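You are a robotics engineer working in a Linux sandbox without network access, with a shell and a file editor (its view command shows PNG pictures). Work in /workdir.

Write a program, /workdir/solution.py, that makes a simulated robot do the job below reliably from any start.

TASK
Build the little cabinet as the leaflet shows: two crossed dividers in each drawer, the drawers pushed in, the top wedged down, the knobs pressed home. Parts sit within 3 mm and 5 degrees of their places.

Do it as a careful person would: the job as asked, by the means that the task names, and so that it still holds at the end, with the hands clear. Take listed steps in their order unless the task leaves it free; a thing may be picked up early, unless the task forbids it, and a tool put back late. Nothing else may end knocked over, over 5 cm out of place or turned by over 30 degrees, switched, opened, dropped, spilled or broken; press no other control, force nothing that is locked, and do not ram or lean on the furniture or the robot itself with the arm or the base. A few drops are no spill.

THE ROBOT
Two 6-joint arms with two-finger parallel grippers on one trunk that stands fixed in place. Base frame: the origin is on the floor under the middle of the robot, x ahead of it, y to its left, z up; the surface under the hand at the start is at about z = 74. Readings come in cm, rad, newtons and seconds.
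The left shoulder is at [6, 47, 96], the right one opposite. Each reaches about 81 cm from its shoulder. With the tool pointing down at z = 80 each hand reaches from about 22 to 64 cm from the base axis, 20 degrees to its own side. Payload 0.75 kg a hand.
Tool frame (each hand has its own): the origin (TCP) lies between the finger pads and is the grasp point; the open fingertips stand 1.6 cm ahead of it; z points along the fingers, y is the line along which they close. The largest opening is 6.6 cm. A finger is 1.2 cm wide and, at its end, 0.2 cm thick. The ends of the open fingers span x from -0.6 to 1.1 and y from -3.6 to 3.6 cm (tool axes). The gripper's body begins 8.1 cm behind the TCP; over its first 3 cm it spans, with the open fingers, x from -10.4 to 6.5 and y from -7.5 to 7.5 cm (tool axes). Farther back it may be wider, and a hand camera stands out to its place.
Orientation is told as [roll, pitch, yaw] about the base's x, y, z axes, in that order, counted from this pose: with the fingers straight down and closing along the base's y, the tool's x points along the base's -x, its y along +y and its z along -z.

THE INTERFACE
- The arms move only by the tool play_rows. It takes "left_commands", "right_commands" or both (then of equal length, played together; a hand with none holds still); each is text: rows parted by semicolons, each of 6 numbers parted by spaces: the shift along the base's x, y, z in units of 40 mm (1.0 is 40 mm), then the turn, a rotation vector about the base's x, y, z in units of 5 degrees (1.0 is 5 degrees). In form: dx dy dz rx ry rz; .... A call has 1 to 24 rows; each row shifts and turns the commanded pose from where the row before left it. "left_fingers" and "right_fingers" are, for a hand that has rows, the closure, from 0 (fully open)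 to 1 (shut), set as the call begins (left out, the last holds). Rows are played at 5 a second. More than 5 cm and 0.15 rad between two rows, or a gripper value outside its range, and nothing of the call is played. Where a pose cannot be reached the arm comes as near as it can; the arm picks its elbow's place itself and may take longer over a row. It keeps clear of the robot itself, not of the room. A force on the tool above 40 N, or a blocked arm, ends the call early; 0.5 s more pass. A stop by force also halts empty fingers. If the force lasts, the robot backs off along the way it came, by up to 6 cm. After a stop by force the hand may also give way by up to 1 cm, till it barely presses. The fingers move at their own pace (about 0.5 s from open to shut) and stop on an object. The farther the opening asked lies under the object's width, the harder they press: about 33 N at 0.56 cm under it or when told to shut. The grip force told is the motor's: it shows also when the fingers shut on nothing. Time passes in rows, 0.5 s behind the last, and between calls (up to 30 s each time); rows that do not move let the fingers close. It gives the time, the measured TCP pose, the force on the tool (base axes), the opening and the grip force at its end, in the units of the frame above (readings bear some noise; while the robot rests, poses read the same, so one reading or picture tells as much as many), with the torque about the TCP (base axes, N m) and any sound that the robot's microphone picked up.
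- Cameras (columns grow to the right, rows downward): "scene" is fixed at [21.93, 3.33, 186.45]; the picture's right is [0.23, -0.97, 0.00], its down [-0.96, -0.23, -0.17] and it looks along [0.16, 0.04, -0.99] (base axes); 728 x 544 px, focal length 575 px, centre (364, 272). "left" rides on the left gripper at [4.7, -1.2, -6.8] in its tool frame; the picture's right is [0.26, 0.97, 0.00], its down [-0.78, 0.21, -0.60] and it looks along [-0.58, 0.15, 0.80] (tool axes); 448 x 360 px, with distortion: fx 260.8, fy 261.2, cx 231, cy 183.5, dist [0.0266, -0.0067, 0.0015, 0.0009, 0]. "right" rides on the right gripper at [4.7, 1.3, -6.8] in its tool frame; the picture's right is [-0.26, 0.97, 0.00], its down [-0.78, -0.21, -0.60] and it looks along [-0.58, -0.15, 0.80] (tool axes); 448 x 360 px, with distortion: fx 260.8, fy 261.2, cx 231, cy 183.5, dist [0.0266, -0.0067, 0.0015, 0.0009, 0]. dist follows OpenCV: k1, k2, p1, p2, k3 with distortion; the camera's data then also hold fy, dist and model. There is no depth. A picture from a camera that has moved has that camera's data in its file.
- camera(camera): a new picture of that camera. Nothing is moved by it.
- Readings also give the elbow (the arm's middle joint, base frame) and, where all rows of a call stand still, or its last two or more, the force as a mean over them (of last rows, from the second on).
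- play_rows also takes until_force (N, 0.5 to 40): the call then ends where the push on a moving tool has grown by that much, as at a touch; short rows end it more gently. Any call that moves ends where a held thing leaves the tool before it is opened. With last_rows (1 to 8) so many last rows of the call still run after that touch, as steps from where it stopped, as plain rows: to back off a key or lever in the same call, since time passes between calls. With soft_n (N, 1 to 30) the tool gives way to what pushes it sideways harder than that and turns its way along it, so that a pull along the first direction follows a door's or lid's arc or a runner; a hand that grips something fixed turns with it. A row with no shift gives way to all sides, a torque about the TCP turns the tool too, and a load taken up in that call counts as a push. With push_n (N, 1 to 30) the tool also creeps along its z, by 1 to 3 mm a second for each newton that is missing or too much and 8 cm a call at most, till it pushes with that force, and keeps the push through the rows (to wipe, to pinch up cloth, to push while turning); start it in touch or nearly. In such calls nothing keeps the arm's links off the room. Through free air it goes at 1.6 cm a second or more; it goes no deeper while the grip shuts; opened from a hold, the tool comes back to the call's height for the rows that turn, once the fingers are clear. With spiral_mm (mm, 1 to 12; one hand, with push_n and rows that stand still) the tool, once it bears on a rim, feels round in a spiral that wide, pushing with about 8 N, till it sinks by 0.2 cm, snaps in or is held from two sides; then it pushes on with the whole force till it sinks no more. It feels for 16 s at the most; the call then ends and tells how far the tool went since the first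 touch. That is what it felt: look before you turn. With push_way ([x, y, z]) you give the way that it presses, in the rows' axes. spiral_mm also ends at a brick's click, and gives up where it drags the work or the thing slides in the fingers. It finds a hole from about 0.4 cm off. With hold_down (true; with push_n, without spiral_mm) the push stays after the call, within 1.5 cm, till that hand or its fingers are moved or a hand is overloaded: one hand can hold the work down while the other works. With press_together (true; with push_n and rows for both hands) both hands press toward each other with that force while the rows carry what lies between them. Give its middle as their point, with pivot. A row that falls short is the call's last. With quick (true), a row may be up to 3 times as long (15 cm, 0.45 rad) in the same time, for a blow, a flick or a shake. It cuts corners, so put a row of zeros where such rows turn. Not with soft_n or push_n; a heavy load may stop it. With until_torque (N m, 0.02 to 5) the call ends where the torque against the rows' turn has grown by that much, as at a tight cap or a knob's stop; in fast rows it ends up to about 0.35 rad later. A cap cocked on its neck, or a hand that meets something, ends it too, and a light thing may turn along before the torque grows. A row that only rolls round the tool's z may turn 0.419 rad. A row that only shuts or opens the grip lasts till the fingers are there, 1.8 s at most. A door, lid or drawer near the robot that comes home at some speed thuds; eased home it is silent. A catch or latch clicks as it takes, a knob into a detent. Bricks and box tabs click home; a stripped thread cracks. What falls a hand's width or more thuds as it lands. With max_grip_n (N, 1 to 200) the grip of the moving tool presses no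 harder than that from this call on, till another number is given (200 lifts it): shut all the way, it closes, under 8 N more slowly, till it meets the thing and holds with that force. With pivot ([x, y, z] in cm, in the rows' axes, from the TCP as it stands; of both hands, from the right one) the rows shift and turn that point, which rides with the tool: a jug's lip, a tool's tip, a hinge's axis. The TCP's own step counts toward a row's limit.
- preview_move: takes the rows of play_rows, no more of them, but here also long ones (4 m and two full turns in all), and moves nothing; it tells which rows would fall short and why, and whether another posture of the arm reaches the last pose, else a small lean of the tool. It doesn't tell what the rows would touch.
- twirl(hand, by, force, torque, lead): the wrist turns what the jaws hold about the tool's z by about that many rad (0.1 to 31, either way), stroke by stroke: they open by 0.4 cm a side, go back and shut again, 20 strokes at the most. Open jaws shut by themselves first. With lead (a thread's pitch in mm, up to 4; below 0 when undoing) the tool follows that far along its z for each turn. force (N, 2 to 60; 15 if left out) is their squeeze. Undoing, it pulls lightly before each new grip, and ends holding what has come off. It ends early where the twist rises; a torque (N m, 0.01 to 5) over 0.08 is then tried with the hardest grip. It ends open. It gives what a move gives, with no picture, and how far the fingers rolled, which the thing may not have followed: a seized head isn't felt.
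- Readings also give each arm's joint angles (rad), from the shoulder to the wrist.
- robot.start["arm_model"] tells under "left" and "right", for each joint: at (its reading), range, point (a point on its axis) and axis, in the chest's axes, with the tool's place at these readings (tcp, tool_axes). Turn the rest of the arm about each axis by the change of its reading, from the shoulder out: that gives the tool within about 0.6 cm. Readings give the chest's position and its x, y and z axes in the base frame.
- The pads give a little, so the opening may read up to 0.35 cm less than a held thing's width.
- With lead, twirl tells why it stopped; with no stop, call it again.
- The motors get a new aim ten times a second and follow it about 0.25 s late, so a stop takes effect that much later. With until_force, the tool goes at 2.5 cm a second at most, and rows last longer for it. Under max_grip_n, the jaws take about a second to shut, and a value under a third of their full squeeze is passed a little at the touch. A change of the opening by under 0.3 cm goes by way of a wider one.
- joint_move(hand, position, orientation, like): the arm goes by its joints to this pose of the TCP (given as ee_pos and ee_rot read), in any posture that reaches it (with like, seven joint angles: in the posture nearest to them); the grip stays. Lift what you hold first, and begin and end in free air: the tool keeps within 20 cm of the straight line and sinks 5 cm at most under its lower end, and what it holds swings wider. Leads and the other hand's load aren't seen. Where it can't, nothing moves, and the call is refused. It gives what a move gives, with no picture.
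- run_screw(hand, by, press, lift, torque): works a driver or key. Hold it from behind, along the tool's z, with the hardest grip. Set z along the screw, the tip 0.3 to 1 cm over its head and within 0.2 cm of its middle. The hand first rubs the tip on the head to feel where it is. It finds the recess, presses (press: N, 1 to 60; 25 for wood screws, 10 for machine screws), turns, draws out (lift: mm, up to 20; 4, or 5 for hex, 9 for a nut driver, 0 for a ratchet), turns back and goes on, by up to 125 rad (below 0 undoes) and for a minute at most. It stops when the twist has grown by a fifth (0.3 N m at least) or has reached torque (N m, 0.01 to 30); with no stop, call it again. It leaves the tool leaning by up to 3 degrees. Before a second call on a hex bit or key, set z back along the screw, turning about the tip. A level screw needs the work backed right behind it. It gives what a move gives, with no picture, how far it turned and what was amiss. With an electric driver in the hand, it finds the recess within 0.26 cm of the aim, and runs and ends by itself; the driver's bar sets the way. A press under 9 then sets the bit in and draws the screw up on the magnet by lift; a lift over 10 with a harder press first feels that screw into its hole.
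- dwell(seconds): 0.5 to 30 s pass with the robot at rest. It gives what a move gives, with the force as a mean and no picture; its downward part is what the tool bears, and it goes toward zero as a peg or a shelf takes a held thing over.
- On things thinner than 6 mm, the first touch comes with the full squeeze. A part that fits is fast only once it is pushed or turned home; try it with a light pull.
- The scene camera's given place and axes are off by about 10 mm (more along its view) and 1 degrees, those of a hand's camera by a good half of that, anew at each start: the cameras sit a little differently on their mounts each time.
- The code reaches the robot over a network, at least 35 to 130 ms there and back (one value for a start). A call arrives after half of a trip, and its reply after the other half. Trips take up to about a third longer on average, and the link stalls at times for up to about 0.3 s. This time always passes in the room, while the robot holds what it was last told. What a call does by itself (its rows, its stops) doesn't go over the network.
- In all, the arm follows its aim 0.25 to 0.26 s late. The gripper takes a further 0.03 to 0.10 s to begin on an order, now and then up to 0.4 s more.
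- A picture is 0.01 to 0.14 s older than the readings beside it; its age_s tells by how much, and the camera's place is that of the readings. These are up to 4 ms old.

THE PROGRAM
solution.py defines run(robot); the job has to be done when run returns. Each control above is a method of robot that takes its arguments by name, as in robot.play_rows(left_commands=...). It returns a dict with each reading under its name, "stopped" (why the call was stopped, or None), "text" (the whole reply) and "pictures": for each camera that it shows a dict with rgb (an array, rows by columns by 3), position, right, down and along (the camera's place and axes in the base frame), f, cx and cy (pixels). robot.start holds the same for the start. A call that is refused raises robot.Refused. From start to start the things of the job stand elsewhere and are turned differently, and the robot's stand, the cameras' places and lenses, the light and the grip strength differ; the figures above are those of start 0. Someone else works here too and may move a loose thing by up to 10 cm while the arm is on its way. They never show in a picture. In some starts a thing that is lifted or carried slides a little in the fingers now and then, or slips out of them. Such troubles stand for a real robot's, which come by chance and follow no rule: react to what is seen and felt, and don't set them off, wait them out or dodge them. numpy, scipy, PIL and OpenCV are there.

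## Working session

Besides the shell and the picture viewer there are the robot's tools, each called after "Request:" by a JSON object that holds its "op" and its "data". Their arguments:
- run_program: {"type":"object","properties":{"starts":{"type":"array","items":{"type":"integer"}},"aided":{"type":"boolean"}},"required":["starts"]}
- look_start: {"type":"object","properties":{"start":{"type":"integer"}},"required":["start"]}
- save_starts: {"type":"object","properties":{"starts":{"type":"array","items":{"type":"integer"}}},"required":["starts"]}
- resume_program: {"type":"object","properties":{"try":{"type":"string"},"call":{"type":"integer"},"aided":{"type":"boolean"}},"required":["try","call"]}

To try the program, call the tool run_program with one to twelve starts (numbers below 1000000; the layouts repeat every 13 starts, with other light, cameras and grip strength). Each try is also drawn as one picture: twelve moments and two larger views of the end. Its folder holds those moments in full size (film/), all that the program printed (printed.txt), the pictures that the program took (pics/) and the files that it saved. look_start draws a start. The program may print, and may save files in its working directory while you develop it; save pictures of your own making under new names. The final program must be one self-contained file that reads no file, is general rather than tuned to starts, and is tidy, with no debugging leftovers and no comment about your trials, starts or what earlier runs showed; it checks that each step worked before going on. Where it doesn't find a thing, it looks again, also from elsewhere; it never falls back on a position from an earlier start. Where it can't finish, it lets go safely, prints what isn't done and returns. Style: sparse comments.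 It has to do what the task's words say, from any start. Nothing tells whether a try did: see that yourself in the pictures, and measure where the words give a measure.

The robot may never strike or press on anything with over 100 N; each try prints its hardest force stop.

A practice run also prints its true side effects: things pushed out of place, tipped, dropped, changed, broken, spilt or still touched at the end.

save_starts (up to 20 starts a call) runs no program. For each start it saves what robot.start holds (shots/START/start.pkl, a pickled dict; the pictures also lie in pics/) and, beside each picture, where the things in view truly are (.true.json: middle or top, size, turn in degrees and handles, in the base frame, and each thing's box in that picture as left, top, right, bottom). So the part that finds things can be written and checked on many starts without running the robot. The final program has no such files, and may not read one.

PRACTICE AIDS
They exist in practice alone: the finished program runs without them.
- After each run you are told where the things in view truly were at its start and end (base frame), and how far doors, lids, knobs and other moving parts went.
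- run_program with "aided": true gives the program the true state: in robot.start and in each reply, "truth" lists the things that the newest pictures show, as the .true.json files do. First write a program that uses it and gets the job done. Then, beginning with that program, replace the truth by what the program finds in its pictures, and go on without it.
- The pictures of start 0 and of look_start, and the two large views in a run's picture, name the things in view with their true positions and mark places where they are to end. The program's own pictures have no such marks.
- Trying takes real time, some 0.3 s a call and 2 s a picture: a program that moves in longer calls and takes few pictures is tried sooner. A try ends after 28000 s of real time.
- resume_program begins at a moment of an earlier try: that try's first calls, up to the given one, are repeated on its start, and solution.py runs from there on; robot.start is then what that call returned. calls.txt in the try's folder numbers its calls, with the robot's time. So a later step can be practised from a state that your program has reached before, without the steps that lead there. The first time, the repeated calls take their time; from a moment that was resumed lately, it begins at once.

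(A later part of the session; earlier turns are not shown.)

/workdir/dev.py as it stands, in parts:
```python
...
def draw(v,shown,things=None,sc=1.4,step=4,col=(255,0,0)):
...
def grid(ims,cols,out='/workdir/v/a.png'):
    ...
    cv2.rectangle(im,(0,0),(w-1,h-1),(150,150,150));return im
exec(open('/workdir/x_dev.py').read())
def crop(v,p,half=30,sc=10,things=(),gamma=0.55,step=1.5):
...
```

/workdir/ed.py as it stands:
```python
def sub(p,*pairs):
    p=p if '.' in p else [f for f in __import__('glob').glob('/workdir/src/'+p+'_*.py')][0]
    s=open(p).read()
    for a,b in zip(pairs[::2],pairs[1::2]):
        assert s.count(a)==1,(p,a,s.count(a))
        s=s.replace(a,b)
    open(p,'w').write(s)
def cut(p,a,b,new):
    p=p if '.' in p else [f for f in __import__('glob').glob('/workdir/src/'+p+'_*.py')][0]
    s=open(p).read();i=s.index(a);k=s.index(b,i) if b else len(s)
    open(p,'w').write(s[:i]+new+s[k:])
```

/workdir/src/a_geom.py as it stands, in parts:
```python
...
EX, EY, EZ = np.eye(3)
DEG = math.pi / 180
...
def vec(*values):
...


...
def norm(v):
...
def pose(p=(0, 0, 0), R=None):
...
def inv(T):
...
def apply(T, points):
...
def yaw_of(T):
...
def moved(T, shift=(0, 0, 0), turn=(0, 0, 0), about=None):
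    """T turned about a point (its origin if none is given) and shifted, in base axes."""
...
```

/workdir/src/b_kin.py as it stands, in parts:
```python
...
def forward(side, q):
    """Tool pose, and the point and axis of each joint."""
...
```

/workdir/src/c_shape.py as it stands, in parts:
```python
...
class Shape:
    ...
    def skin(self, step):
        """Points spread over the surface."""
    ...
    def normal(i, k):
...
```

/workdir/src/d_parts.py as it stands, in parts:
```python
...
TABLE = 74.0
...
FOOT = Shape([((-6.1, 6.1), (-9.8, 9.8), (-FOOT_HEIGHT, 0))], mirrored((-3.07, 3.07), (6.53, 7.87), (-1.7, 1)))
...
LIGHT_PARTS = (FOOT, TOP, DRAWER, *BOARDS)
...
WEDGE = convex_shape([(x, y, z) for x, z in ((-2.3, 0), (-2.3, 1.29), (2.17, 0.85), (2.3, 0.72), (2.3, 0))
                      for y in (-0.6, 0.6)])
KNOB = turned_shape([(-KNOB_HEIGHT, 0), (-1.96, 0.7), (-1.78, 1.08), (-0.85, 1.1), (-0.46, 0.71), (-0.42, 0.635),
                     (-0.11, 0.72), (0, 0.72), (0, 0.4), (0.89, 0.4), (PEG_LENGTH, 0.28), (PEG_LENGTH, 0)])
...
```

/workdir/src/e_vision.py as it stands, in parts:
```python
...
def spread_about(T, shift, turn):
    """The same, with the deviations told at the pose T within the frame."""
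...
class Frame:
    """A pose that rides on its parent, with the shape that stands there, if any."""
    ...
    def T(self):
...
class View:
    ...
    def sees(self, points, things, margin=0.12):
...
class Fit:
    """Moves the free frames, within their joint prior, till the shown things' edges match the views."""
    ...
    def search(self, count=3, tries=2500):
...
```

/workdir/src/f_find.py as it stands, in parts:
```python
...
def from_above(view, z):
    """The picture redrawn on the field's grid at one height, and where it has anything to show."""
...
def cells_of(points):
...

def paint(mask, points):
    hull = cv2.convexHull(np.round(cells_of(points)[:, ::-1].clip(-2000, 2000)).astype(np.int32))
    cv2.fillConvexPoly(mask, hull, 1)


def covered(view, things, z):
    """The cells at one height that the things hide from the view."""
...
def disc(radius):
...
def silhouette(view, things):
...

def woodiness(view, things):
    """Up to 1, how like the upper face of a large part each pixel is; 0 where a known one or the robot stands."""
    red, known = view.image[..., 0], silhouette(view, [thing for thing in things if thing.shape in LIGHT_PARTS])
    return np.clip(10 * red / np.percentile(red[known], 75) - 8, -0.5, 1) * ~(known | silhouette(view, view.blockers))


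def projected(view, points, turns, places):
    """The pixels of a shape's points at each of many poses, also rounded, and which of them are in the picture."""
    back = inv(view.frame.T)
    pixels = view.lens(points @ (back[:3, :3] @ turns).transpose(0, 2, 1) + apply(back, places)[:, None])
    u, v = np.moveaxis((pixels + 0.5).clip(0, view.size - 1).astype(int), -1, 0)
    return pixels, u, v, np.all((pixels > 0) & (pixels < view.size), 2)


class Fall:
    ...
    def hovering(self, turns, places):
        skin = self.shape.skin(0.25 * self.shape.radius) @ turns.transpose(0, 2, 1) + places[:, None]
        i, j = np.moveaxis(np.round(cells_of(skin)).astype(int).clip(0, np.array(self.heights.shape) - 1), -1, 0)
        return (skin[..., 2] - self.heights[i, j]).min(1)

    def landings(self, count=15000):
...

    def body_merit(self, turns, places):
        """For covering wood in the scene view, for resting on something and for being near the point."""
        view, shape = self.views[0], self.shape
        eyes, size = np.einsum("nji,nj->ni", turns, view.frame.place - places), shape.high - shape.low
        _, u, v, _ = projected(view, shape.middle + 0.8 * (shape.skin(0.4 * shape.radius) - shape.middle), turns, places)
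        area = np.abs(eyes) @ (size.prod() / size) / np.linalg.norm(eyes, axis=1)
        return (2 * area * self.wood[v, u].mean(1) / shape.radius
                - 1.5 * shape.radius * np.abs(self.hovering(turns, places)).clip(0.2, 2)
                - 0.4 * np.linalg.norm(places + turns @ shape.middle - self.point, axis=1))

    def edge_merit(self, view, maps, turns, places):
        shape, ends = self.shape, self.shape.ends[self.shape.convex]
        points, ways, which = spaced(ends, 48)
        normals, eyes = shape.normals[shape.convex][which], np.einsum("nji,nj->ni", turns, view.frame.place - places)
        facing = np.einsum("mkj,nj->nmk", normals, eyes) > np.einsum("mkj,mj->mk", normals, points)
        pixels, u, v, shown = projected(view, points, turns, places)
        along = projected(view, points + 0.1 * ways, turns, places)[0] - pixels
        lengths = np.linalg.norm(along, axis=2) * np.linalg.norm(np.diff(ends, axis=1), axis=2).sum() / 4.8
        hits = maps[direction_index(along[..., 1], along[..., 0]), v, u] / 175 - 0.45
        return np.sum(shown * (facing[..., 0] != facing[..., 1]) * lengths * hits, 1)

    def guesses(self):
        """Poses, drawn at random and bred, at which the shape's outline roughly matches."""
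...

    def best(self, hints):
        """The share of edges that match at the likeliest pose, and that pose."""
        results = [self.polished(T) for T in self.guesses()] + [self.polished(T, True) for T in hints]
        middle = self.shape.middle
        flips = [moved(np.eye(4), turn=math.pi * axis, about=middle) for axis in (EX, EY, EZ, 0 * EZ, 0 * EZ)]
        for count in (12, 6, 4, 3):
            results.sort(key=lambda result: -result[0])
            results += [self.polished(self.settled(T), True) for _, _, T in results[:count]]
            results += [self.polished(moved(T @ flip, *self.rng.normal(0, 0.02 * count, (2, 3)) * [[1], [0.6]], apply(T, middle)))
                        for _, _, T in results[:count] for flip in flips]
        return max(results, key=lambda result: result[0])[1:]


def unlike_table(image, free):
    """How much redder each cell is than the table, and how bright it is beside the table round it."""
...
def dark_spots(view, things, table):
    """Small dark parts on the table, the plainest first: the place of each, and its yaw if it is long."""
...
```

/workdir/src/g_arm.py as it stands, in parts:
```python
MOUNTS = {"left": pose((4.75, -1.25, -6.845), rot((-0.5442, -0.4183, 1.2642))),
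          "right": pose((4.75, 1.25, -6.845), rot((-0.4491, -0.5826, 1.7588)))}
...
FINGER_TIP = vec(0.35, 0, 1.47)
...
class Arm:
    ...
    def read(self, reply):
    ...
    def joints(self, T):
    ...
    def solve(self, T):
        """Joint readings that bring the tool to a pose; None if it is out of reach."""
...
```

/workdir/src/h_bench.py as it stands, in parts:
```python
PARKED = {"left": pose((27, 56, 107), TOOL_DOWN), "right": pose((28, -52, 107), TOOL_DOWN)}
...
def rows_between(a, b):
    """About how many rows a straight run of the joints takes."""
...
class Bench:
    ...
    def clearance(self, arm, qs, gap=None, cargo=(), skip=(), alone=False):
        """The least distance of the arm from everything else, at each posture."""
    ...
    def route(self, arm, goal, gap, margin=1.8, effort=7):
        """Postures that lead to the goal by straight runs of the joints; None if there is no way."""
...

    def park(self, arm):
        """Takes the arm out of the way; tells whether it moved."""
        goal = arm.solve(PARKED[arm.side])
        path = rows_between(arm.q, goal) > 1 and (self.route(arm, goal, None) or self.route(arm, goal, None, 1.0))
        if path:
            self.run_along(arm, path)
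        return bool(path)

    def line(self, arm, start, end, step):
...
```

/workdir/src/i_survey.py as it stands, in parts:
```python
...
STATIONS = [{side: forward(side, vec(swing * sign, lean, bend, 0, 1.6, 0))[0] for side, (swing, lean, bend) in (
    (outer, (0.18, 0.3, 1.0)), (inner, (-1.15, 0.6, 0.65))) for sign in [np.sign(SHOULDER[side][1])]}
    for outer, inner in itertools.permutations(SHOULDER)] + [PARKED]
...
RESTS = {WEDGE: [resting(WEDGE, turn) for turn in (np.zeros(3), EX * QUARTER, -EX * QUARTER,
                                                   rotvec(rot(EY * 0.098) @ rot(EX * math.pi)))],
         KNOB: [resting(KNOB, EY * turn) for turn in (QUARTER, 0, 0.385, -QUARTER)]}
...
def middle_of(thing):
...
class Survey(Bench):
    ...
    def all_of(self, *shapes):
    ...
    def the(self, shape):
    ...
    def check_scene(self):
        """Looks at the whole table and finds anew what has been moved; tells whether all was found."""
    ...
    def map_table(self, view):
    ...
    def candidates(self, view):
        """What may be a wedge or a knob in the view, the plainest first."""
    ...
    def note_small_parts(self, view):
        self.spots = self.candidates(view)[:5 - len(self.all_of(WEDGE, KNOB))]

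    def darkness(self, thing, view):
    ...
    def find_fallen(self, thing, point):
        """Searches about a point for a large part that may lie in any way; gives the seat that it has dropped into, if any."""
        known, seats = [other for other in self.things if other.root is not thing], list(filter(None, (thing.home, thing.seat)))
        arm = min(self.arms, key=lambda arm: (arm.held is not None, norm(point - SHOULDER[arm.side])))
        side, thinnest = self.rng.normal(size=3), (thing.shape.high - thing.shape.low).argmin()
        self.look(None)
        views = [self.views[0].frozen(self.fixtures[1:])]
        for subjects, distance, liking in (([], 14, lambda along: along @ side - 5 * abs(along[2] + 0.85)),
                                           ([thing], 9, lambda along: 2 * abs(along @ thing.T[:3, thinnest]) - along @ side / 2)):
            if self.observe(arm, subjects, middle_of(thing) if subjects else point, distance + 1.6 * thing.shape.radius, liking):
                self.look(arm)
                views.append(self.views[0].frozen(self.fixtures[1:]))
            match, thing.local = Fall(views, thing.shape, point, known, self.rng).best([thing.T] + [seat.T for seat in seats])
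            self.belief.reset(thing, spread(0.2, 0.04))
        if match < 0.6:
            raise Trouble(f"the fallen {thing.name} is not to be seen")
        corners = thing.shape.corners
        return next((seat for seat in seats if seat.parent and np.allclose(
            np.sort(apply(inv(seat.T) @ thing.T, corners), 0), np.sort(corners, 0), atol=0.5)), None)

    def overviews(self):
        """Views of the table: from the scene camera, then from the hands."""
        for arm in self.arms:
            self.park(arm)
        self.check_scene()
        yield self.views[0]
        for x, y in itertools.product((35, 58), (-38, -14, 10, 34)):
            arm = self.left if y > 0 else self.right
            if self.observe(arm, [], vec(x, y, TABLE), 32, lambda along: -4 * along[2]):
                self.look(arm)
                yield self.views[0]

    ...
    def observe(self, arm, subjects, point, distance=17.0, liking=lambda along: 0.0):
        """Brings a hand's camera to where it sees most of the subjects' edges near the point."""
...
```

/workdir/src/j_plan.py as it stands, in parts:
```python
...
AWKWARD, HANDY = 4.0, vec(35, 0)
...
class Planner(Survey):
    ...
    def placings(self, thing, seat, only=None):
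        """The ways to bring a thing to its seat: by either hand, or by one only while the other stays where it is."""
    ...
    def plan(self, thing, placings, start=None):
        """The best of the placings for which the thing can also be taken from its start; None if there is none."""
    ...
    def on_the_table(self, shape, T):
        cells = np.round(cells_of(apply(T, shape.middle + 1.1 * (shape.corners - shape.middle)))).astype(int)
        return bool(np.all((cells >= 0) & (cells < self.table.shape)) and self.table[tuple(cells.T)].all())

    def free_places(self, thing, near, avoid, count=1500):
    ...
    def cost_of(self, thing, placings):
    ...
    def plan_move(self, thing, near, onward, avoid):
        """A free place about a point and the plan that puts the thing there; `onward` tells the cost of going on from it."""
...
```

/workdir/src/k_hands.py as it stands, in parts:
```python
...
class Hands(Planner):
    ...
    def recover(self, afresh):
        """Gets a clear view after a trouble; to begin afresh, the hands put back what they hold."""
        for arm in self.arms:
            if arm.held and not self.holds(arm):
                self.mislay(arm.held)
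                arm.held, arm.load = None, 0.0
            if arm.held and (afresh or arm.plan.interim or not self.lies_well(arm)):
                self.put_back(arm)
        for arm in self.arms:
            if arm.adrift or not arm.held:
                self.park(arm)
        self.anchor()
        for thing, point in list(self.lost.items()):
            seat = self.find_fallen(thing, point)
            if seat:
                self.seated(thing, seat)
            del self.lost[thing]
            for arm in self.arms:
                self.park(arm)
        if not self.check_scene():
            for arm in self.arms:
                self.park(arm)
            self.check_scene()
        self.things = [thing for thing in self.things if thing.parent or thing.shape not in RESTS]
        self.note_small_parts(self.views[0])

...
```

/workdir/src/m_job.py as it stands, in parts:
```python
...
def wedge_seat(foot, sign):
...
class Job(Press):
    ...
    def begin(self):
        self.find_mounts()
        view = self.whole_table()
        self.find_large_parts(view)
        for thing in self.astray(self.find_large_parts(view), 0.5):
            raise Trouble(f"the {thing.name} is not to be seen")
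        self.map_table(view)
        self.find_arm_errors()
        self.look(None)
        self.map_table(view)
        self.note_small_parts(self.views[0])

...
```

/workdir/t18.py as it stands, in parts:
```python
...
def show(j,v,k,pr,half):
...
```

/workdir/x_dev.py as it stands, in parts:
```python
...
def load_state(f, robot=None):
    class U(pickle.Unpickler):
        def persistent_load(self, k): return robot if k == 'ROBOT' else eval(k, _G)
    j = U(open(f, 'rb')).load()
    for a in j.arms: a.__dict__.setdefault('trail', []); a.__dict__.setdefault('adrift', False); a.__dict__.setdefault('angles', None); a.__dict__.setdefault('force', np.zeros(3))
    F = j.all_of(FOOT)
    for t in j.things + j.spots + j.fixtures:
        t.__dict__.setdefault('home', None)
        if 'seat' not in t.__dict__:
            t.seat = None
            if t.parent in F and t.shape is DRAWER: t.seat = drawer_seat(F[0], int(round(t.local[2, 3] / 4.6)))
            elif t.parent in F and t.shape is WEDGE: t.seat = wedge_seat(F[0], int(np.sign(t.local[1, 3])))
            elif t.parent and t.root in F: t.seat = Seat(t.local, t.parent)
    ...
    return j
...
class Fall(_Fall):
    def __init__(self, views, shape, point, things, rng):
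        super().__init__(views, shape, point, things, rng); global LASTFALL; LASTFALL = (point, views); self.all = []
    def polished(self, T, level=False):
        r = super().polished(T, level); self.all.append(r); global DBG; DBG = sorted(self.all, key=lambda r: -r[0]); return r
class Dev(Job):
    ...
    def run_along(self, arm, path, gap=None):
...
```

```bash
cd /workdir && awk '/===== wedge-1/,/===== knob0/' runs/044_start103/log.txt | cut -c1-150 | head -60; grep -n 'wedge' runs/044_start103/log.txt | grep -v ' look \| lag \|in hand' | cut -c1-170 | tail -20
```

```text
  994 c645  ===== wedge-1
  994 c646   look 191S 0.1s drawer 0.82(0.9) drawer 0.89(0.9) drawer 0.74(0.9) top 0.78(1.0) foot 0.78(1.0) left_sid 0.81(1.0) right_si 0.75(0.9) wedg
 1001 c649   look 192R 0.1s 
 1001 c649   look 193R 0.0s 
 1014 c653   look 194S 0.1s 
 1019 c655   look 195R 0.0s 
 1023 c657   look 196R 0.0s 
 1023 c657   look 197R 0.0s 
 1028 c659   look 198R 0.1s 
 1034 c662   look 199L 0.2s 
 1038 c664   look 200L 0.1s 
 1041 c666   look 201R 0.0s 
 1046 c668   look 202R 0.0s 
 1046 c668   look 203R 0.0s 
 1052 c670   look 204R 0.1s 
 1057 c672   look 205L 0.1s 
 1060 c674   look 206L 0.0s 
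 1060 c674  RECOVER False no wedge is to be seen [6.59, 6.6]
 1074 c679   look 207S 0.1s 
 1078 c681   look 208R 0.0s 
 1078 c681   look 209R 0.0s 
 1084 c683   look 210S 0.1s 
 1089 c685   look 211R 0.0s 
 1092 c687   look 212R 0.0s 
 1092 c687   look 213R 0.0s 
 1098 c689   look 214R 0.0s 
 1105 c692   look 215L 0.1s 
 1108 c694   look 216L 0.1s 
 1111 c696   look 217R 0.0s 
 1116 c698   look 218R 0.0s 
 1116 c698   look 219R 0.0s 
 1123 c700   look 220R 0.0s 
 1127 c702   look 221L 0.0s 
 1130 c704   look 222L 0.0s 
 1130 c704  RECOVER True no wedge is to be seen [6.59, 6.6]
 1144 c709   look 223S 0.1s 
 1148 c711   look 224R 0.0s 
 1148 c711   look 225R 0.0s 
 1152 c713   look 226R 0.0s 
 1152 c713   look 227R 0.0s 
 1158 c715   look 228S 0.1s 
 1162 c717   look 229R 0.0s 
 1166 c719   look 230R 0.0s 
 1166 c719   look 231R 0.0s 
 1172 c721   look 232R 0.1s 
 1178 c724   look 233L 0.1s 
 1182 c726   look 234L 0.1s 
 1185 c728   look 235R 0.1s 
 1188 c730   look 236R 0.1s 
 1193 c732   look 237L 0.0s 
 1196 c734   look 238L 0.1s 
 1196 c734  RECOVER False no wedge is to be seen [6.59, 6.6]
 1209 c739   look 239S 0.1s 
 1214 c741   look 240R 0.0s 
 1214 c741   look 241R 0.0s 
 1220 c743   look 242S 0.1s 
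 1224 c745   look 243R 0.0s 
 1228 c747   look 244R 0.0s 
 1228 c747   look 245R 0.0s 
 1234 c749   look 246R 0.0s 
355:  881 c575  ===== wedge1
359:  892 c579  HANDY wedge [ 68.06 -20.32  74.63] [-0.  0.  1.]
360:  892 c579  GRASP wedge right cost 2.51 lean 27 short 0.0 tip [-1.5   0.    0.47] z [ 0.45  0.   -0.89] x [-0.89  0.   -0.45]
369:  922 c597  GRASP wedge left cost 1.82 lean 18 short 0.0 tip [-1.5  0.   0.4] z [ 0.31  0.   -0.95] x [ 0.95 -0.    0.31]
399:  994 c645  ===== wedge-1
416: 1060 c674  RECOVER False no wedge is to be seen [6.59, 6.6]
433: 1130 c704  RECOVER True no wedge is to be seen [6.59, 6.6]
450: 1196 c734  RECOVER False no wedge is to be seen [6.59, 6.6]
467: 1266 c764  RECOVER True no wedge is to be seen [6.59, 6.6]
484: 1336 c794  RECOVER False no wedge is to be seen [6.59, 6.6]
501: 1406 c824  RECOVER True no wedge is to be seen [6.59, 6.6]
518: 1472 c854  RECOVER False no wedge is to be seen [6.59, 6.6]
535: 1543 c884  TROUBLE no wedge is to be seen [6.59, 6.6]
696: 2060 c1158 GRASP wedge right cost 2.25 lean 18 short 0.0 tip [-1.5  0.   0.4] z [ 0.31  0.   -0.95] x [ 0.95 -0.    0.31]
```

```bash
cd /workdir && cat > t71.py <<'E'
exec(open('/workdir/dev.py').read())
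ims=[]
for n in (193,197,203):
    m=load_state(f'runs/044_start103/k{n}.pkl')
    print(n,[(t.name,np.round(middle_of(t),1),t.parent and t.parent.name,np.round(t.T[2,:3],2)) for t in m.all_of(WEDGE,KNOB)],[(t.name,np.round(middle_of(t),1)) for t in m.spots])
    t=m.things[-1]
    ims.append(crop(m.views[0],middle_of(t),60,4,[t],step=3)); ims.append(crop(m.views[0],middle_of(t),60,4))
m=load_state(f'runs/044_start103/k191.pkl');print([(t.name,np.round(middle_of(t),1)) for t in m.spots])
grid(ims[::2]+ims[1::2],3)
E
OMP_NUM_THREADS=1 python3 t71.py
```

```text
193 [('wedge', array([43.2, 18.5, 91. ]), 'foot', array([-0.,  0.,  1.])), ('knob', array([ 59.9, -24.9,  75.5]), None, array([-1.,  0.,  0.]))] [('knob', array([ 60.5, -24.8,  75.5]))]
197 [('wedge', array([43.2, 18.5, 91. ]), 'foot', array([-0.,  0.,  1.])), ('knob', array([ 59.9, -25. ,  75.5]), None, array([-1.,  0.,  0.])), ('knob', array([ 34.8, -32. ,  75.5]), None, array([-1., -0.,  0.]))] [('knob', array([ 34.8, -31.8,  75.5]))]
203 [('wedge', array([43.2, 18.5, 91.1]), 'foot', array([-0.,  0.,  1.])), ('knob', array([ 59.9, -25. ,  75.5]), None, array([-1.,  0.,  0.])), ('knob', array([ 34.8, -32. ,  75.5]), None, array([-1., -0.,  0.])), ('knob', array([ 63.8, -33.6,  75.5]), None, array([-1.,  0.,  0.]))] [('knob', array([ 64. , -33.2,  75.5]))]
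[('knob', array([ 60.5, -24.8,  75.5]))]
```

View /workdir/v/a.png

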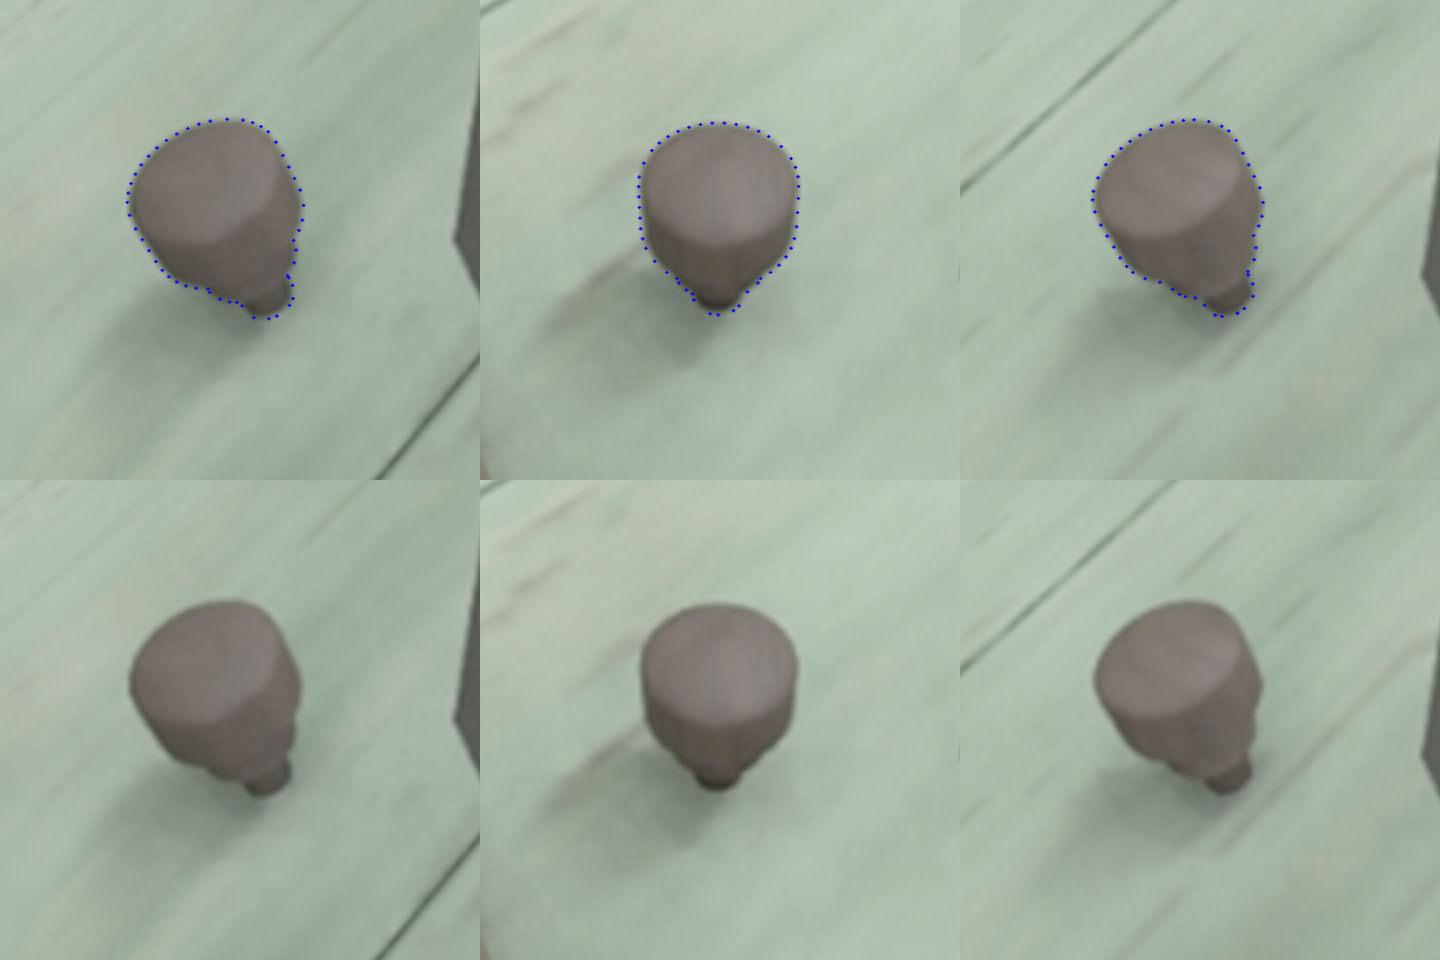

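```bash
cd /workdir && cat > t72.py <<'E'
exec(open('/workdir/dev.py').read())
ims=[];ims2=[]
for n in (194,195,198,201):
    m=load_state(f'runs/044_start103/k{n}.pkl');v=m.views[0]
    level=TABLE+1.3
    image, shown = from_above(v, level)
    hidden = cv2.morphologyEx(cv2.dilate(covered(v, m.things, level), disc(0.25)), cv2.MORPH_CLOSE, disc(1))
    hidden |= cv2.dilate(covered(v, v.blockers, level), disc(2))
    free = shown & (cv2.erode(m.table.astype(np.uint8), disc(1)) > 0) & (hidden == 0)
    off, light = unlike_table(image, free)
    c=np.round(cells_of(vec(48.5,-33.4))).astype(int)
    print(n,'off',off[c[0]-3:c[0]+4,c[1]-3:c[1]+4].max(),'light',light[c[0]-3:c[0]+4,c[1]-3:c[1]+4].min(),free[tuple(c)],[np.round(p,1) for p,_ in dark_spots(v,m.things,m.table)])
    im=np.clip(image[...,::-1]*(0.5+0.5*free[...,None])*1.5,0,255).astype(np.uint8)[::-1,::-1][:,200:]
    ims.append(im)
    ims2.append(cv2.applyColorMap(np.clip(off*1500+60,0,255).astype(np.uint8),cv2.COLORMAP_JET)[::-1,::-1][:,200:])
grid(ims+ims2,4)
E
OMP_NUM_THREADS=1 python3 t72.py
```

```text
194 off 0.07337035 light 0.7010074 False []
195 off 0.13553584 light 0.37392467 False [array([ 34.8, -32. ]), array([ 29. , -26.2]), array([ 29., -31.])]
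198 off 0.016121998 light 0.93846405 False []
201 off 0.07436975 light 0.12015779 False [array([ 64. , -33.5])]
```

View /workdir/v/a.png

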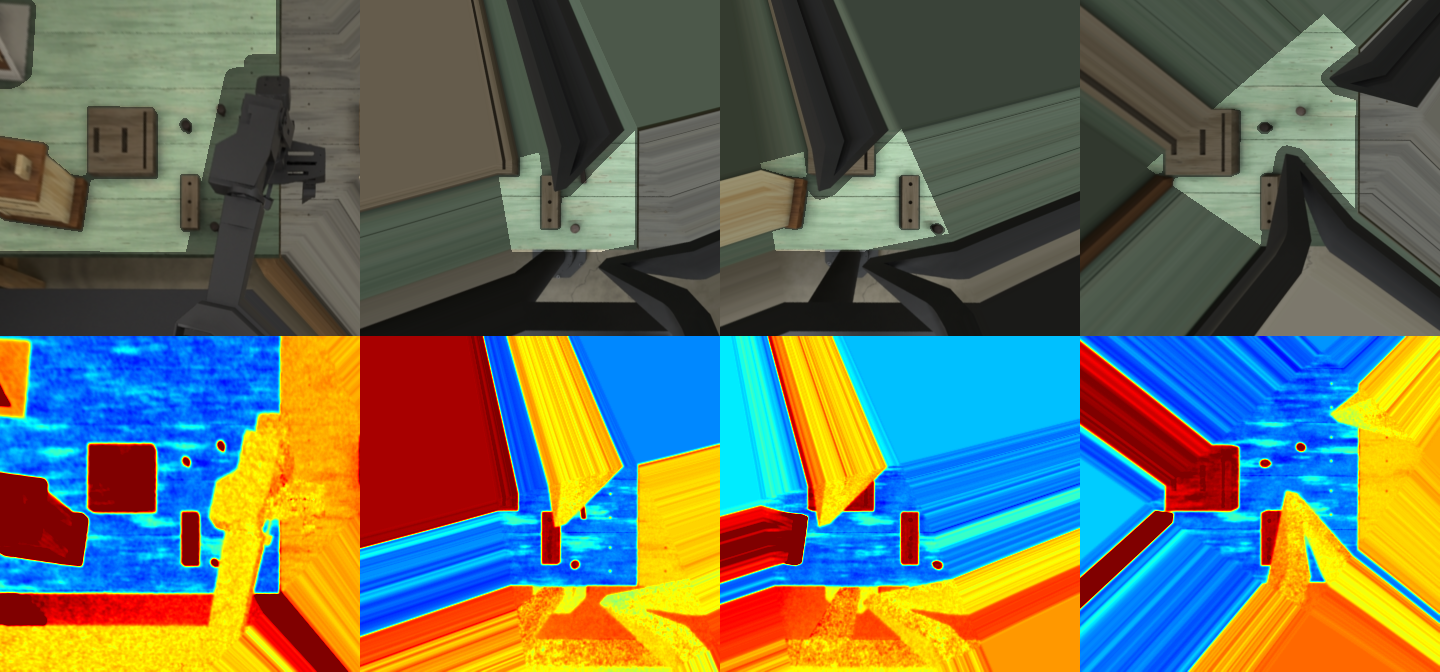

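```bash
cd /workdir && cat > t73.py <<'E'
exec(open('/workdir/dev.py').read())
for n in (191,194,207,210,223,228):
    m=load_state(f'runs/044_start103/k{n}.pkl')
    for a in m.arms:
        g=a.solve(PARKED[a.side])
        print(n,a.side,a.tool.place,a.q,'goal',g,'clear',m.clearance(a,np.array([a.q,g])),'route',m.route(a,g,None) is not None)
E
OMP_NUM_THREADS=1 python3 t73.py; sed -n 645,660p runs/044_start103/calls.txt | cut -c1-150
```

```text
191 left [43.33 22.15 95.46] [-0.43  0.25  1.64 -0.39  1.15 -1.7 ] goal [ 0.43 -0.44  1.97 -0.04  1.61  0.46] clear [1.99 3.  ] route True
191 right [29.31 14.87 92.74] [ 1.37  0.84  0.87 -0.65  0.98  1.1 ] goal [-0.24 -0.44  1.96  0.03  1.61 -0.23] clear [3. 3.] route True
194 left [ 26.8   55.9  106.72] [ 0.43 -0.44  1.98 -0.03  1.61  0.46] goal [ 0.43 -0.44  1.96 -0.04  1.61  0.46] clear [3. 3.] route True
194 right [ 28.05 -52.21 107.03] [-0.24 -0.44  1.96  0.03  1.62 -0.23] goal [-0.24 -0.44  1.96  0.03  1.61 -0.23] clear [3. 3.] route True
207 left [ 26.74  55.82 106.8 ] [ 0.43 -0.44  1.97 -0.03  1.62  0.46] goal [ 0.43 -0.43  1.96 -0.04  1.62  0.46] clear [3. 3.] route True
207 right [ 27.95 -52.21 107.03] [-0.24 -0.44  1.96  0.03  1.62 -0.23] goal [-0.24 -0.44  1.96  0.03  1.61 -0.23] clear [3. 3.] route True
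210 left [ 26.66  55.86 106.77] [ 0.43 -0.44  1.97 -0.03  1.62  0.46] goal [ 0.43 -0.43  1.96 -0.04  1.62  0.46] clear [3. 3.] route True
210 right [ 27.94 -52.14 107.05] [-0.24 -0.44  1.96  0.03  1.62 -0.24] goal [-0.24 -0.44  1.96  0.03  1.61 -0.23] clear [3. 3.] route True
223 left [ 26.76  55.92 106.73] [ 0.43 -0.44  1.98 -0.04  1.61  0.46] goal [ 0.43 -0.43  1.96 -0.04  1.62  0.46] clear [3. 3.] route True
223 right [ 27.93 -52.25 107.08] [-0.25 -0.44  1.96  0.03  1.62 -0.24] goal [-0.24 -0.44  1.96  0.03  1.61 -0.23] clear [3. 3.] route True
228 left [ 26.67  55.91 106.69] [ 0.43 -0.44  1.98 -0.04  1.61  0.46] goal [ 0.43 -0.43  1.96 -0.04  1.62  0.46] clear [3. 3.] route True
228 right [ 27.94 -52.18 107.06] [-0.25 -0.44  1.96  0.03  1.62 -0.24] goal [-0.24 -0.44  1.96  0.03  1.61 -0.23] clear [3. 3.] route True
645 993.8 s camera
646 994.3 s camera
647 1000.2 s play_rows
648 1001.4 s play_rows
649 1001.5 s camera
650 1009.0 s play_rows
651 1010.1 s play_rows
652 1014.3 s play_rows
653 1014.5 s camera
654 1018.8 s play_rows
655 1018.9 s camera
656 1022.6 s play_rows
657 1022.7 s camera
658 1027.6 s play_rows
659 1027.7 s camera
660 1033.4 s play_rows
```

```bash
cd /workdir && cat > /tmp/e3.py <<'E'
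from ed import *
sub('f','''    def __init__(self, views, shape, point, things, rng):
        self.views, self.shape, self.point, self.rng = views, shape, point, rng
''','''    def __init__(self, views, shape, point, things, table, rng):
        self.views, self.shape, self.point, self.rng = views, shape, point, rng
        self.off_table = cv2.dilate(np.uint8(table), disc(3)) == 0
''','''        i, j = np.moveaxis(np.round(cells_of(skin)).astype(int).clip(0, np.array(self.heights.shape) - 1), -1, 0)
        return (skin[..., 2] - self.heights[i, j]).min(1)
''','''        return (skin[..., 2] - value_at(self.heights, skin)).min(1)
''','''def paint(mask, points):''','''def value_at(field, points):
    cells = np.round(cells_of(points)).astype(int).clip(0, np.array(field.shape) - 1)
    return field[cells[..., 0], cells[..., 1]]


def paint(mask, points):''','''        """For covering wood in the scene view, for resting on something and for being near the point."""
        view, shape = self.views[0], self.shape
''','''        """For covering wood in the scene view, for resting on something, for being on the table and near the point."""
        view, shape, middles = self.views[0], self.shape, places + turns @ self.shape.middle
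''','''                - 0.4 * np.linalg.norm(places + turns @ shape.middle - self.point, axis=1))
''','''                - 0.4 * np.linalg.norm(middles - self.point, axis=1) - 200 * value_at(self.off_table, middles))
''','''    def best(self, hints):
        """The share of edges that match at the likeliest pose, and that pose."""
        results = [self.polished(T) for T in self.guesses()] + [self.polished(T, True) for T in hints]
''','''    def in_seat(self, seat):
        thing = Frame(seat.T, None, self.shape)
        Fit(self.views, [thing], self.things + [thing], [thing], spread_about(pose(seat.lead), 0.15, 0.06)).search(3, 1500)
        return thing.T

    def best(self, hint, seats):
        """The share of edges that match at the likeliest pose, and that pose."""
        results = [self.polished(T, True) for T in [hint, *map(self.in_seat, seats)]]
        results += [self.polished(T) for T in self.guesses()]
''')
sub('j','''        cells = np.round(cells_of(apply(T, shape.middle + 1.1 * (shape.corners - shape.middle)))).astype(int)
        return bool(np.all((cells >= 0) & (cells < self.table.shape)) and self.table[tuple(cells.T)].all())
''','''        return value_at(self.table, apply(T, shape.middle + 1.1 * (shape.corners - shape.middle))).all()
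''')
sub('i','''Fall(views, thing.shape, point, known, self.rng).best([thing.T] + [seat.T for seat in seats])''',
'''Fall(views, thing.shape, point, known, self.table, self.rng).best(thing.T, seats)''',
'''        corners = thing.shape.corners
        return next((seat for seat in seats if seat.parent and np.allclose(
            np.sort(apply(inv(seat.T) @ thing.T, corners), 0), np.sort(corners, 0), atol=0.5)), None)
''','''        corners, play = thing.shape.corners, 0.45 + 0.07 * thing.shape.high[2] * (EX + EY)
        return next((seat for seat in seats if seat.parent and np.all(np.abs(
            np.sort(apply(inv(seat.T) @ thing.T, corners), 0) - np.sort(corners, 0)) < play)), None)
''','''        """Views of the table: from the scene camera, then from the hands."""
        for arm in self.arms:
            self.park(arm)
        self.check_scene()
        yield self.views[0]
        for x, y in itertools.product((35, 58), (-38, -14, 10, 34)):
            arm = self.left if y > 0 else self.right
            if self.observe(arm, [], vec(x, y, TABLE), 32, lambda along: -4 * along[2]):
''','''        """Views of the table: from the scene camera with the arms in several places, then from the hands."""
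        for stations in reversed(STATIONS):
            for side, T in stations.items():
                self.park(getattr(self, side), T)
            self.check_scene()
            yield self.views[0]
        for x, y in itertools.product((35, 58), (-38, -14, 10, 34)):
            arm, bent = self.left if y > 0 else self.right, self.rng.normal(-4 * EZ, 1.5)
            if self.observe(arm, [], vec(x, y, TABLE) + (EX + EY) * self.rng.normal(0, 3, 3), 32, bent.dot):
''','''        self.spots = self.candidates(view)[:5 - len(self.all_of(WEDGE, KNOB))]
''','''        """Notes what may be loose wedges and knobs; of those noted before, it keeps what the view does not show."""
        found = self.candidates(view)
        hidden = [spot for spot in self.spots if not view.sees(middle_of(spot)[None], self.things, 2)[0]
                  and all(norm(middle_of(spot) - middle_of(other)) > 2.5 for other in found)]
        self.spots = (hidden + found)[:5 - len(self.all_of(WEDGE, KNOB))]
''')
sub('h','''    def park(self, arm):
        """Takes the arm out of the way; tells whether it moved."""
        goal = arm.solve(PARKED[arm.side])
        path = rows_between(arm.q, goal) > 1 and (self.route(arm, goal, None) or self.route(arm, goal, None, 1.0))
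        if path:
            self.run_along(arm, path)
        return bool(path)
''','''    def park(self, arm, station=None):
        """Takes the arm out of the way, if it finds a way there."""
        goal = arm.joints(PARKED[arm.side] if station is None else station)
        path = rows_between(arm.q, goal) > 1 and (self.route(arm, goal, None) or self.route(arm, goal, None, 1.0))
        if path:
            self.run_along(arm, path)
''')
sub('k','''        self.things = [thing for thing in self.things if thing.parent or thing.shape not in RESTS]
''','''        self.spots += [thing for thing in self.all_of(*RESTS) if thing.parent is None]
        self.things = [thing for thing in self.things if thing not in self.spots]
''')
sub('m','''        self.map_table(view)
        self.note_small_parts(self.views[0])
''','''        self.map_table(view)
        self.note_small_parts(view)
''')
sub('x_dev.py','''    def __init__(self, views, shape, point, things, rng):
        super().__init__(views, shape, point, things, rng)''','''    def __init__(self, views, shape, point, things, table, rng):
        super().__init__(views, shape, point, things, table, rng)''',
'''a.__dict__.setdefault('force', np.zeros(3))''','''a.__dict__.setdefault('force', np.zeros(3)); a.__dict__.setdefault('mount', MOUNTS[a.side]); a.__dict__.setdefault('pictures', 0); a.__dict__.setdefault('reading', forward(a.side, a.q)[0])''')
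E
python3 /tmp/e3.py; grep -n 'self.park(' src/*.py | grep -v '^\S*\s*self.park(' ; cat > t74.py <<'E'
exec(open('/workdir/dev.py').read())
for f in sys.argv[1:]:
    j=load_state(f);th,point,views=j.dbg
    known=[o for o in j.things if o.root is not th]; seats=list(filter(None,(th.home,th.seat)))
    t=time.time()
    match,T=Fall(views,th.shape,point,known,j.table,j.rng).best(th.T,seats)
    corners, play = th.shape.corners, 0.45 + 0.07 * th.shape.high[2] * (EX + EY)
    print(f,th.name,round(match,2),apply(T,th.shape.middle),'before',middle_of(th),[np.all(np.abs(np.sort(apply(inv(s.T)@T,corners),0)-np.sort(corners,0))<play) for s in seats],'%.0fs'%(time.time()-t))
E
OMP_NUM_THREADS=1 python3 t74.py runs/044_start45/f041.pkl runs/042_start31/f031.pkl runs/042_start31/f063.pkl runs/040_start7/f018.pkl runs/040_start7/f034.pkl runs/039_start3/f032.pkl; cat t65.py
```

```text
runs/044_start45/f041.pkl back 0.67 [ 54.53 -50.52  74.22] before [ 54.61 -63.4   74.18] [np.False_] 26s
runs/042_start31/f031.pkl left side 0.82 [38.9  -3.37 79.63] before [38.9  -3.38 79.62] [np.False_, np.False_] 36s
runs/042_start31/f063.pkl back 0.85 [ 50.46 -19.81  81.95] before [ 30.56 -59.36  74.38] [np.False_] 26s
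runs/040_start7/f018.pkl long divider 0.81 [30.33 37.45 74.36] before [30.33 37.45 74.34] [np.False_, np.False_] 28s
runs/040_start7/f034.pkl short divider 0.86 [42.21 30.5  75.66] before [42.21 30.5  75.66] [np.False_, np.False_] 27s
exec(open('/workdir/dev.py').read())
for f in ('runs/044_start31/k170.pkl','runs/044_start31/k177.pkl'):
    m=load_state(f)
    th=[w for w in m.all_of(WEDGE) if w.parent is None][0]
    print(middle_of(th),yaw_of(th.T)/DEG,m.the(PANEL_RACK).place, m.the(FOOT).place,[a.zero for a in m.arms])
    t=time.time();r=m.plan_shove(th);print(r and (r[0].side,r[1][:3,3],r[2][:3,3]),time.time()-t)
    # which tool poses are free and reachable at points round the wedge
    for arm in m.arms:
      for d in range(0,360,45):
        p=middle_of(th)+2.8*rot(EZ*d*DEG)@EX
        Rs=[tool_axes(m.rng.normal(math.atan2(*(p-SHOULDER[arm.side])[1::-1]),0.4),*m.rng.uniform((0.4,0),(1.2,6.28))) for _ in range(600)]
        Ts=np.array([pose(vec(*p[:2],74.3-(TIP_CORNERS@R[2]).min())-R@FINGER_TIP*(1,1,0),R) for R in Rs])
        qs,st=arm.reach(Ts); ok=np.isfinite(st)
        cl=m.clearance(arm,qs[ok,0],0,skip=[th],alone=True) if ok.any() else np.zeros(0)
        qs2,st2=arm.reach(Ts,pose(LIFT*EZ)@Ts)
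        print(arm.side,d,ok.sum(),(cl>0.12).sum(),np.isfinite(st2)[ok][cl>0.12].sum(), 'leans',np.round(np.sort(np.arccos(-Ts[ok][cl>0.12,2,2])/DEG)[[0,-1]]) if (cl>0.12).any() else '')Traceback (most recent call last):
  File "/workdir/t74.py", line 3, in <module>
    j=load_state(f);th,point,views=j.dbg
                    ^^^^^^^^^^^^^^
ValueError: not enough values to unpack (expected 3, got 2)
```

```bash
cd /workdir && cat > /tmp/e4.py <<'E'
from ed import *
cut('f','    def body_merit(self','    def edge_merit','''    def body_merit(self, turns, places):
        """For covering wood in the scene view, for resting on something, for being on the table and near the point."""
        view, shape = self.views[0], self.shape
        eyes, size = np.einsum("nji,nj->ni", turns, view.frame.place - places), shape.high - shape.low
        points = shape.middle + 0.8 * (shape.skin(0.4 * shape.radius) - shape.middle)
        _, u, v, _ = projected(view, points, turns, places)
        area = np.abs(eyes) @ (size.prod() / size) / np.linalg.norm(eyes, axis=1)
        return (2 * area * self.wood[v, u].mean(1) / shape.radius
                - 1.5 * shape.radius * np.abs(self.hovering(turns, places)).clip(0.2, 2)
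                - 300 * value_at(self.off_table, points @ turns.transpose(0, 2, 1) + places[:, None]).mean(1)
                - 0.4 * np.linalg.norm(places + turns @ shape.middle - self.point, axis=1))

''')
sub('f','np.uint8(table), disc(3)) == 0','np.uint8(table), disc(1.5)) == 0')
E
python3 /tmp/e4.py; OMP_NUM_THREADS=1 python3 t74.py runs/044_start45/f041.pkl runs/042_start31/f063.pkl runs/042_start31/f066.pkl & 
cat > t75.py <<'E'
exec(open('/workdir/dev.py').read())
for f in ('runs/044_start31/k170.pkl','runs/044_start31/k177.pkl'):
    m=load_state(f)
    th=[w for w in m.all_of(WEDGE) if w.parent is None][0]
    print(middle_of(th),yaw_of(th.T)/DEG)
    for sign in (1,-1):
        seat=wedge_seat(m.the(FOOT),sign);P=m.placings(th,seat)
        p=m.plan(th,P);print(' direct',p and p.cost)
    t=time.time();r=m.plan_move(th,HANDY,lambda:m.cost_of(th,P),())
    if r: p=r[1];print(' move',p.arm.side,p.cost,apply(p.grip.T,FINGER_TIP),p.grip.T[:3,2],'like',yaw_of(p.like)/DEG,p.arm.joints(th.T@p.like@p.grip.T),time.time()-t)
    else: print(' no move')
E
OMP_NUM_THREADS=1 python3 t75.py; wait
```

```text
[63.25 -4.46 74.65] -0.29772253800604165
 direct None
 direct None
 move right 10.62654741924776 [-1.5   0.    0.53] [ 0.57  0.   -0.82] like 35.0 [ 0.64  1.19  0.69 -0.04  0.71  0.06] 0.9361705780029297
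[64.11 -4.14 74.64] -25.499015325984356
 direct None
 direct None
 no move
runs/044_start45/f041.pkl back 0.67 [ 54.53 -50.52  74.22] before [ 54.61 -63.4   74.18] [np.False_] 25s
runs/042_start31/f063.pkl back 0.85 [ 50.46 -19.81  81.95] before [ 30.56 -59.36  74.38] [np.False_] 26s
runs/042_start31/f066.pkl back 0.79 [ 50.5  -19.74  81.87] before [ 50.5  -19.72  81.88] [np.False_] 30s
```

```bash
cd /workdir && cat > t76.py <<'E'
exec(open('/workdir/dev.py').read())
j=load_state('runs/044_start45/f041.pkl');th,point,views=j.dbg
known=[o for o in j.things if o.root is not th]; seats=list(filter(None,(th.home,th.seat)))
F=Fall(views,th.shape,point,known,j.table,j.rng)
match,T=F.best(th.T,seats)
seen=[]
for r in DBG:
    c=apply(r[2],th.shape.middle)
    if all(norm(c-s)>2 for s in seen): seen.append(c);print(np.round(r[:2],2),c,F.body_merit(r[2][None,:3,:3],r[2][None,:3,3]))
    if len(seen)>6:break
image,_=from_above(views[0],TABLE)
im=np.clip(image[...,::-1]*(0.5+0.5*j.table[...,None])*1.5,0,255).astype(np.uint8)[::-1,::-1]
x=Frame(T,None,th.shape)
ims=[cv2.resize(draw(v,[x],known+[x],1),(640,480)) for v in views]+[cv2.resize(im,(640,480))]
grid(ims,2)
E
OMP_NUM_THREADS=1 python3 t76.py
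```

```text
[89.2   0.67] [ 54.53 -50.52  74.22] [-10.3]
[60.18  0.93] [ 47.05 -23.2   81.02] [-3.01]
[3.4  0.38] [ 45.63 -24.5   82.81] [-6.91]
[-2.59  0.46] [ 56.68 -21.24  80.59] [-13.77]
[-6.76  0.35] [ 55.57 -15.24  80.16] [-9.01]
[-15.06   0.42] [ 52.13 -12.22  87.48] [-16.]
[-19.74   0.3 ] [ 53.32 -16.67  82.73] [-12.66]
```

View /workdir/v/a.png

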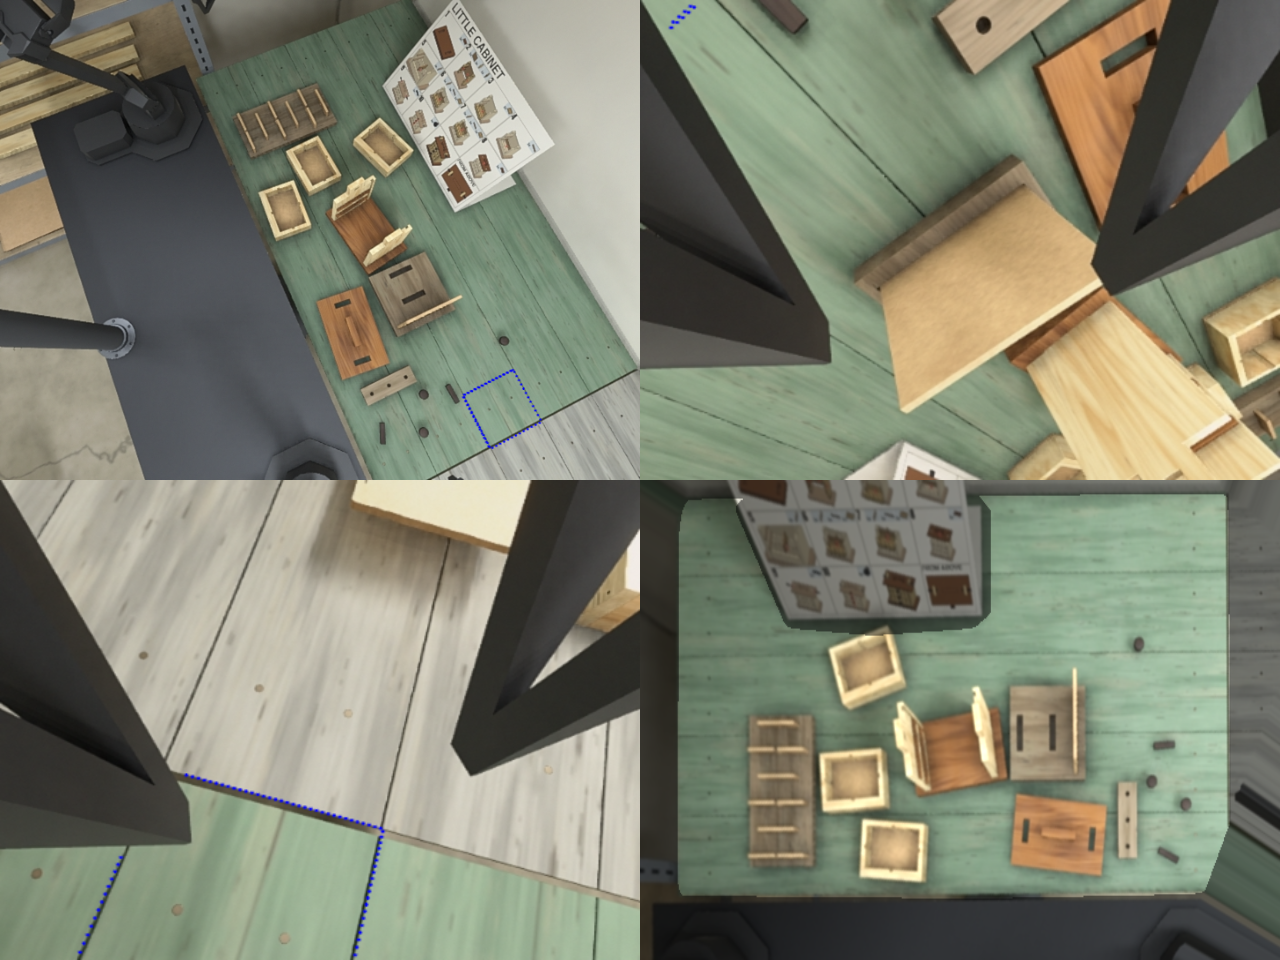

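```bash
cd /workdir && cat > /tmp/e5.py <<'E'
from ed import *
cut('f','def woodiness','def projected','''def woodiness(view, things):
    """Up to 1, how like the upper face of a large part each pixel is; 0 where a known one or the robot stands, and far
    below that on the bare table."""
    red, green = view.image[..., 0], view.image[..., 1]
    known, hue = silhouette(view, [thing for thing in things if thing.shape in LIGHT_PARTS]), (red - green) / (red + green + 8)
    bare = cv2.erode(np.uint8(hue < np.percentile(hue[known], 35) - 0.1), np.ones((5, 5)))
    return (np.clip(10 * red / np.percentile(red[known], 75) - 8, -0.5, 1) - 3.0 * bare) * ~(known | silhouette(view, view.blockers))


''')
E
python3 /tmp/e5.py; cat > t77.py <<'E'
exec(open('/workdir/dev.py').read())
ims=[]
for r in sorted(glob.glob('runs/044_*')):
    m=load_state(r+'/k001.pkl') if 0 else None
    fs=sorted(glob.glob(r+'/k0[2-4]*.pkl'))
    for f in fs:
        m=load_state(f)
        if m.views[0].size[0]>500: break
    v=m.views[0];w=woodiness(v,m.things)
    ims.append(cv2.resize(cv2.applyColorMap(np.clip((w+3.5)*56,0,255).astype(np.uint8),cv2.COLORMAP_JET),(364,272)))
grid(ims,4)
E
OMP_NUM_THREADS=1 python3 t77.py &  OMP_NUM_THREADS=1 python3 t74.py runs/044_start45/f041.pkl runs/042_start31/f031.pkl runs/042_start31/f063.pkl runs/040_start7/f018.pkl runs/040_start7/f034.pkl; wait
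```

```text
runs/044_start45/f041.pkl back 0.93 [ 47.05 -23.2   81.02] before [ 54.61 -63.4   74.18] [np.True_] 24s
runs/042_start31/f031.pkl left side 0.82 [38.9  -3.37 79.63] before [38.9  -3.38 79.62] [np.False_, np.False_] 30s
runs/042_start31/f063.pkl back 0.86 [ 50.47 -19.81  81.95] before [ 30.56 -59.36  74.38] [np.False_] 25s
runs/040_start7/f018.pkl long divider 0.81 [30.33 37.45 74.36] before [30.33 37.45 74.34] [np.False_, np.False_] 26s
runs/040_start7/f034.pkl short divider 0.86 [42.21 30.5  75.66] before [42.21 30.5  75.66] [np.False_, np.False_] 26s
```

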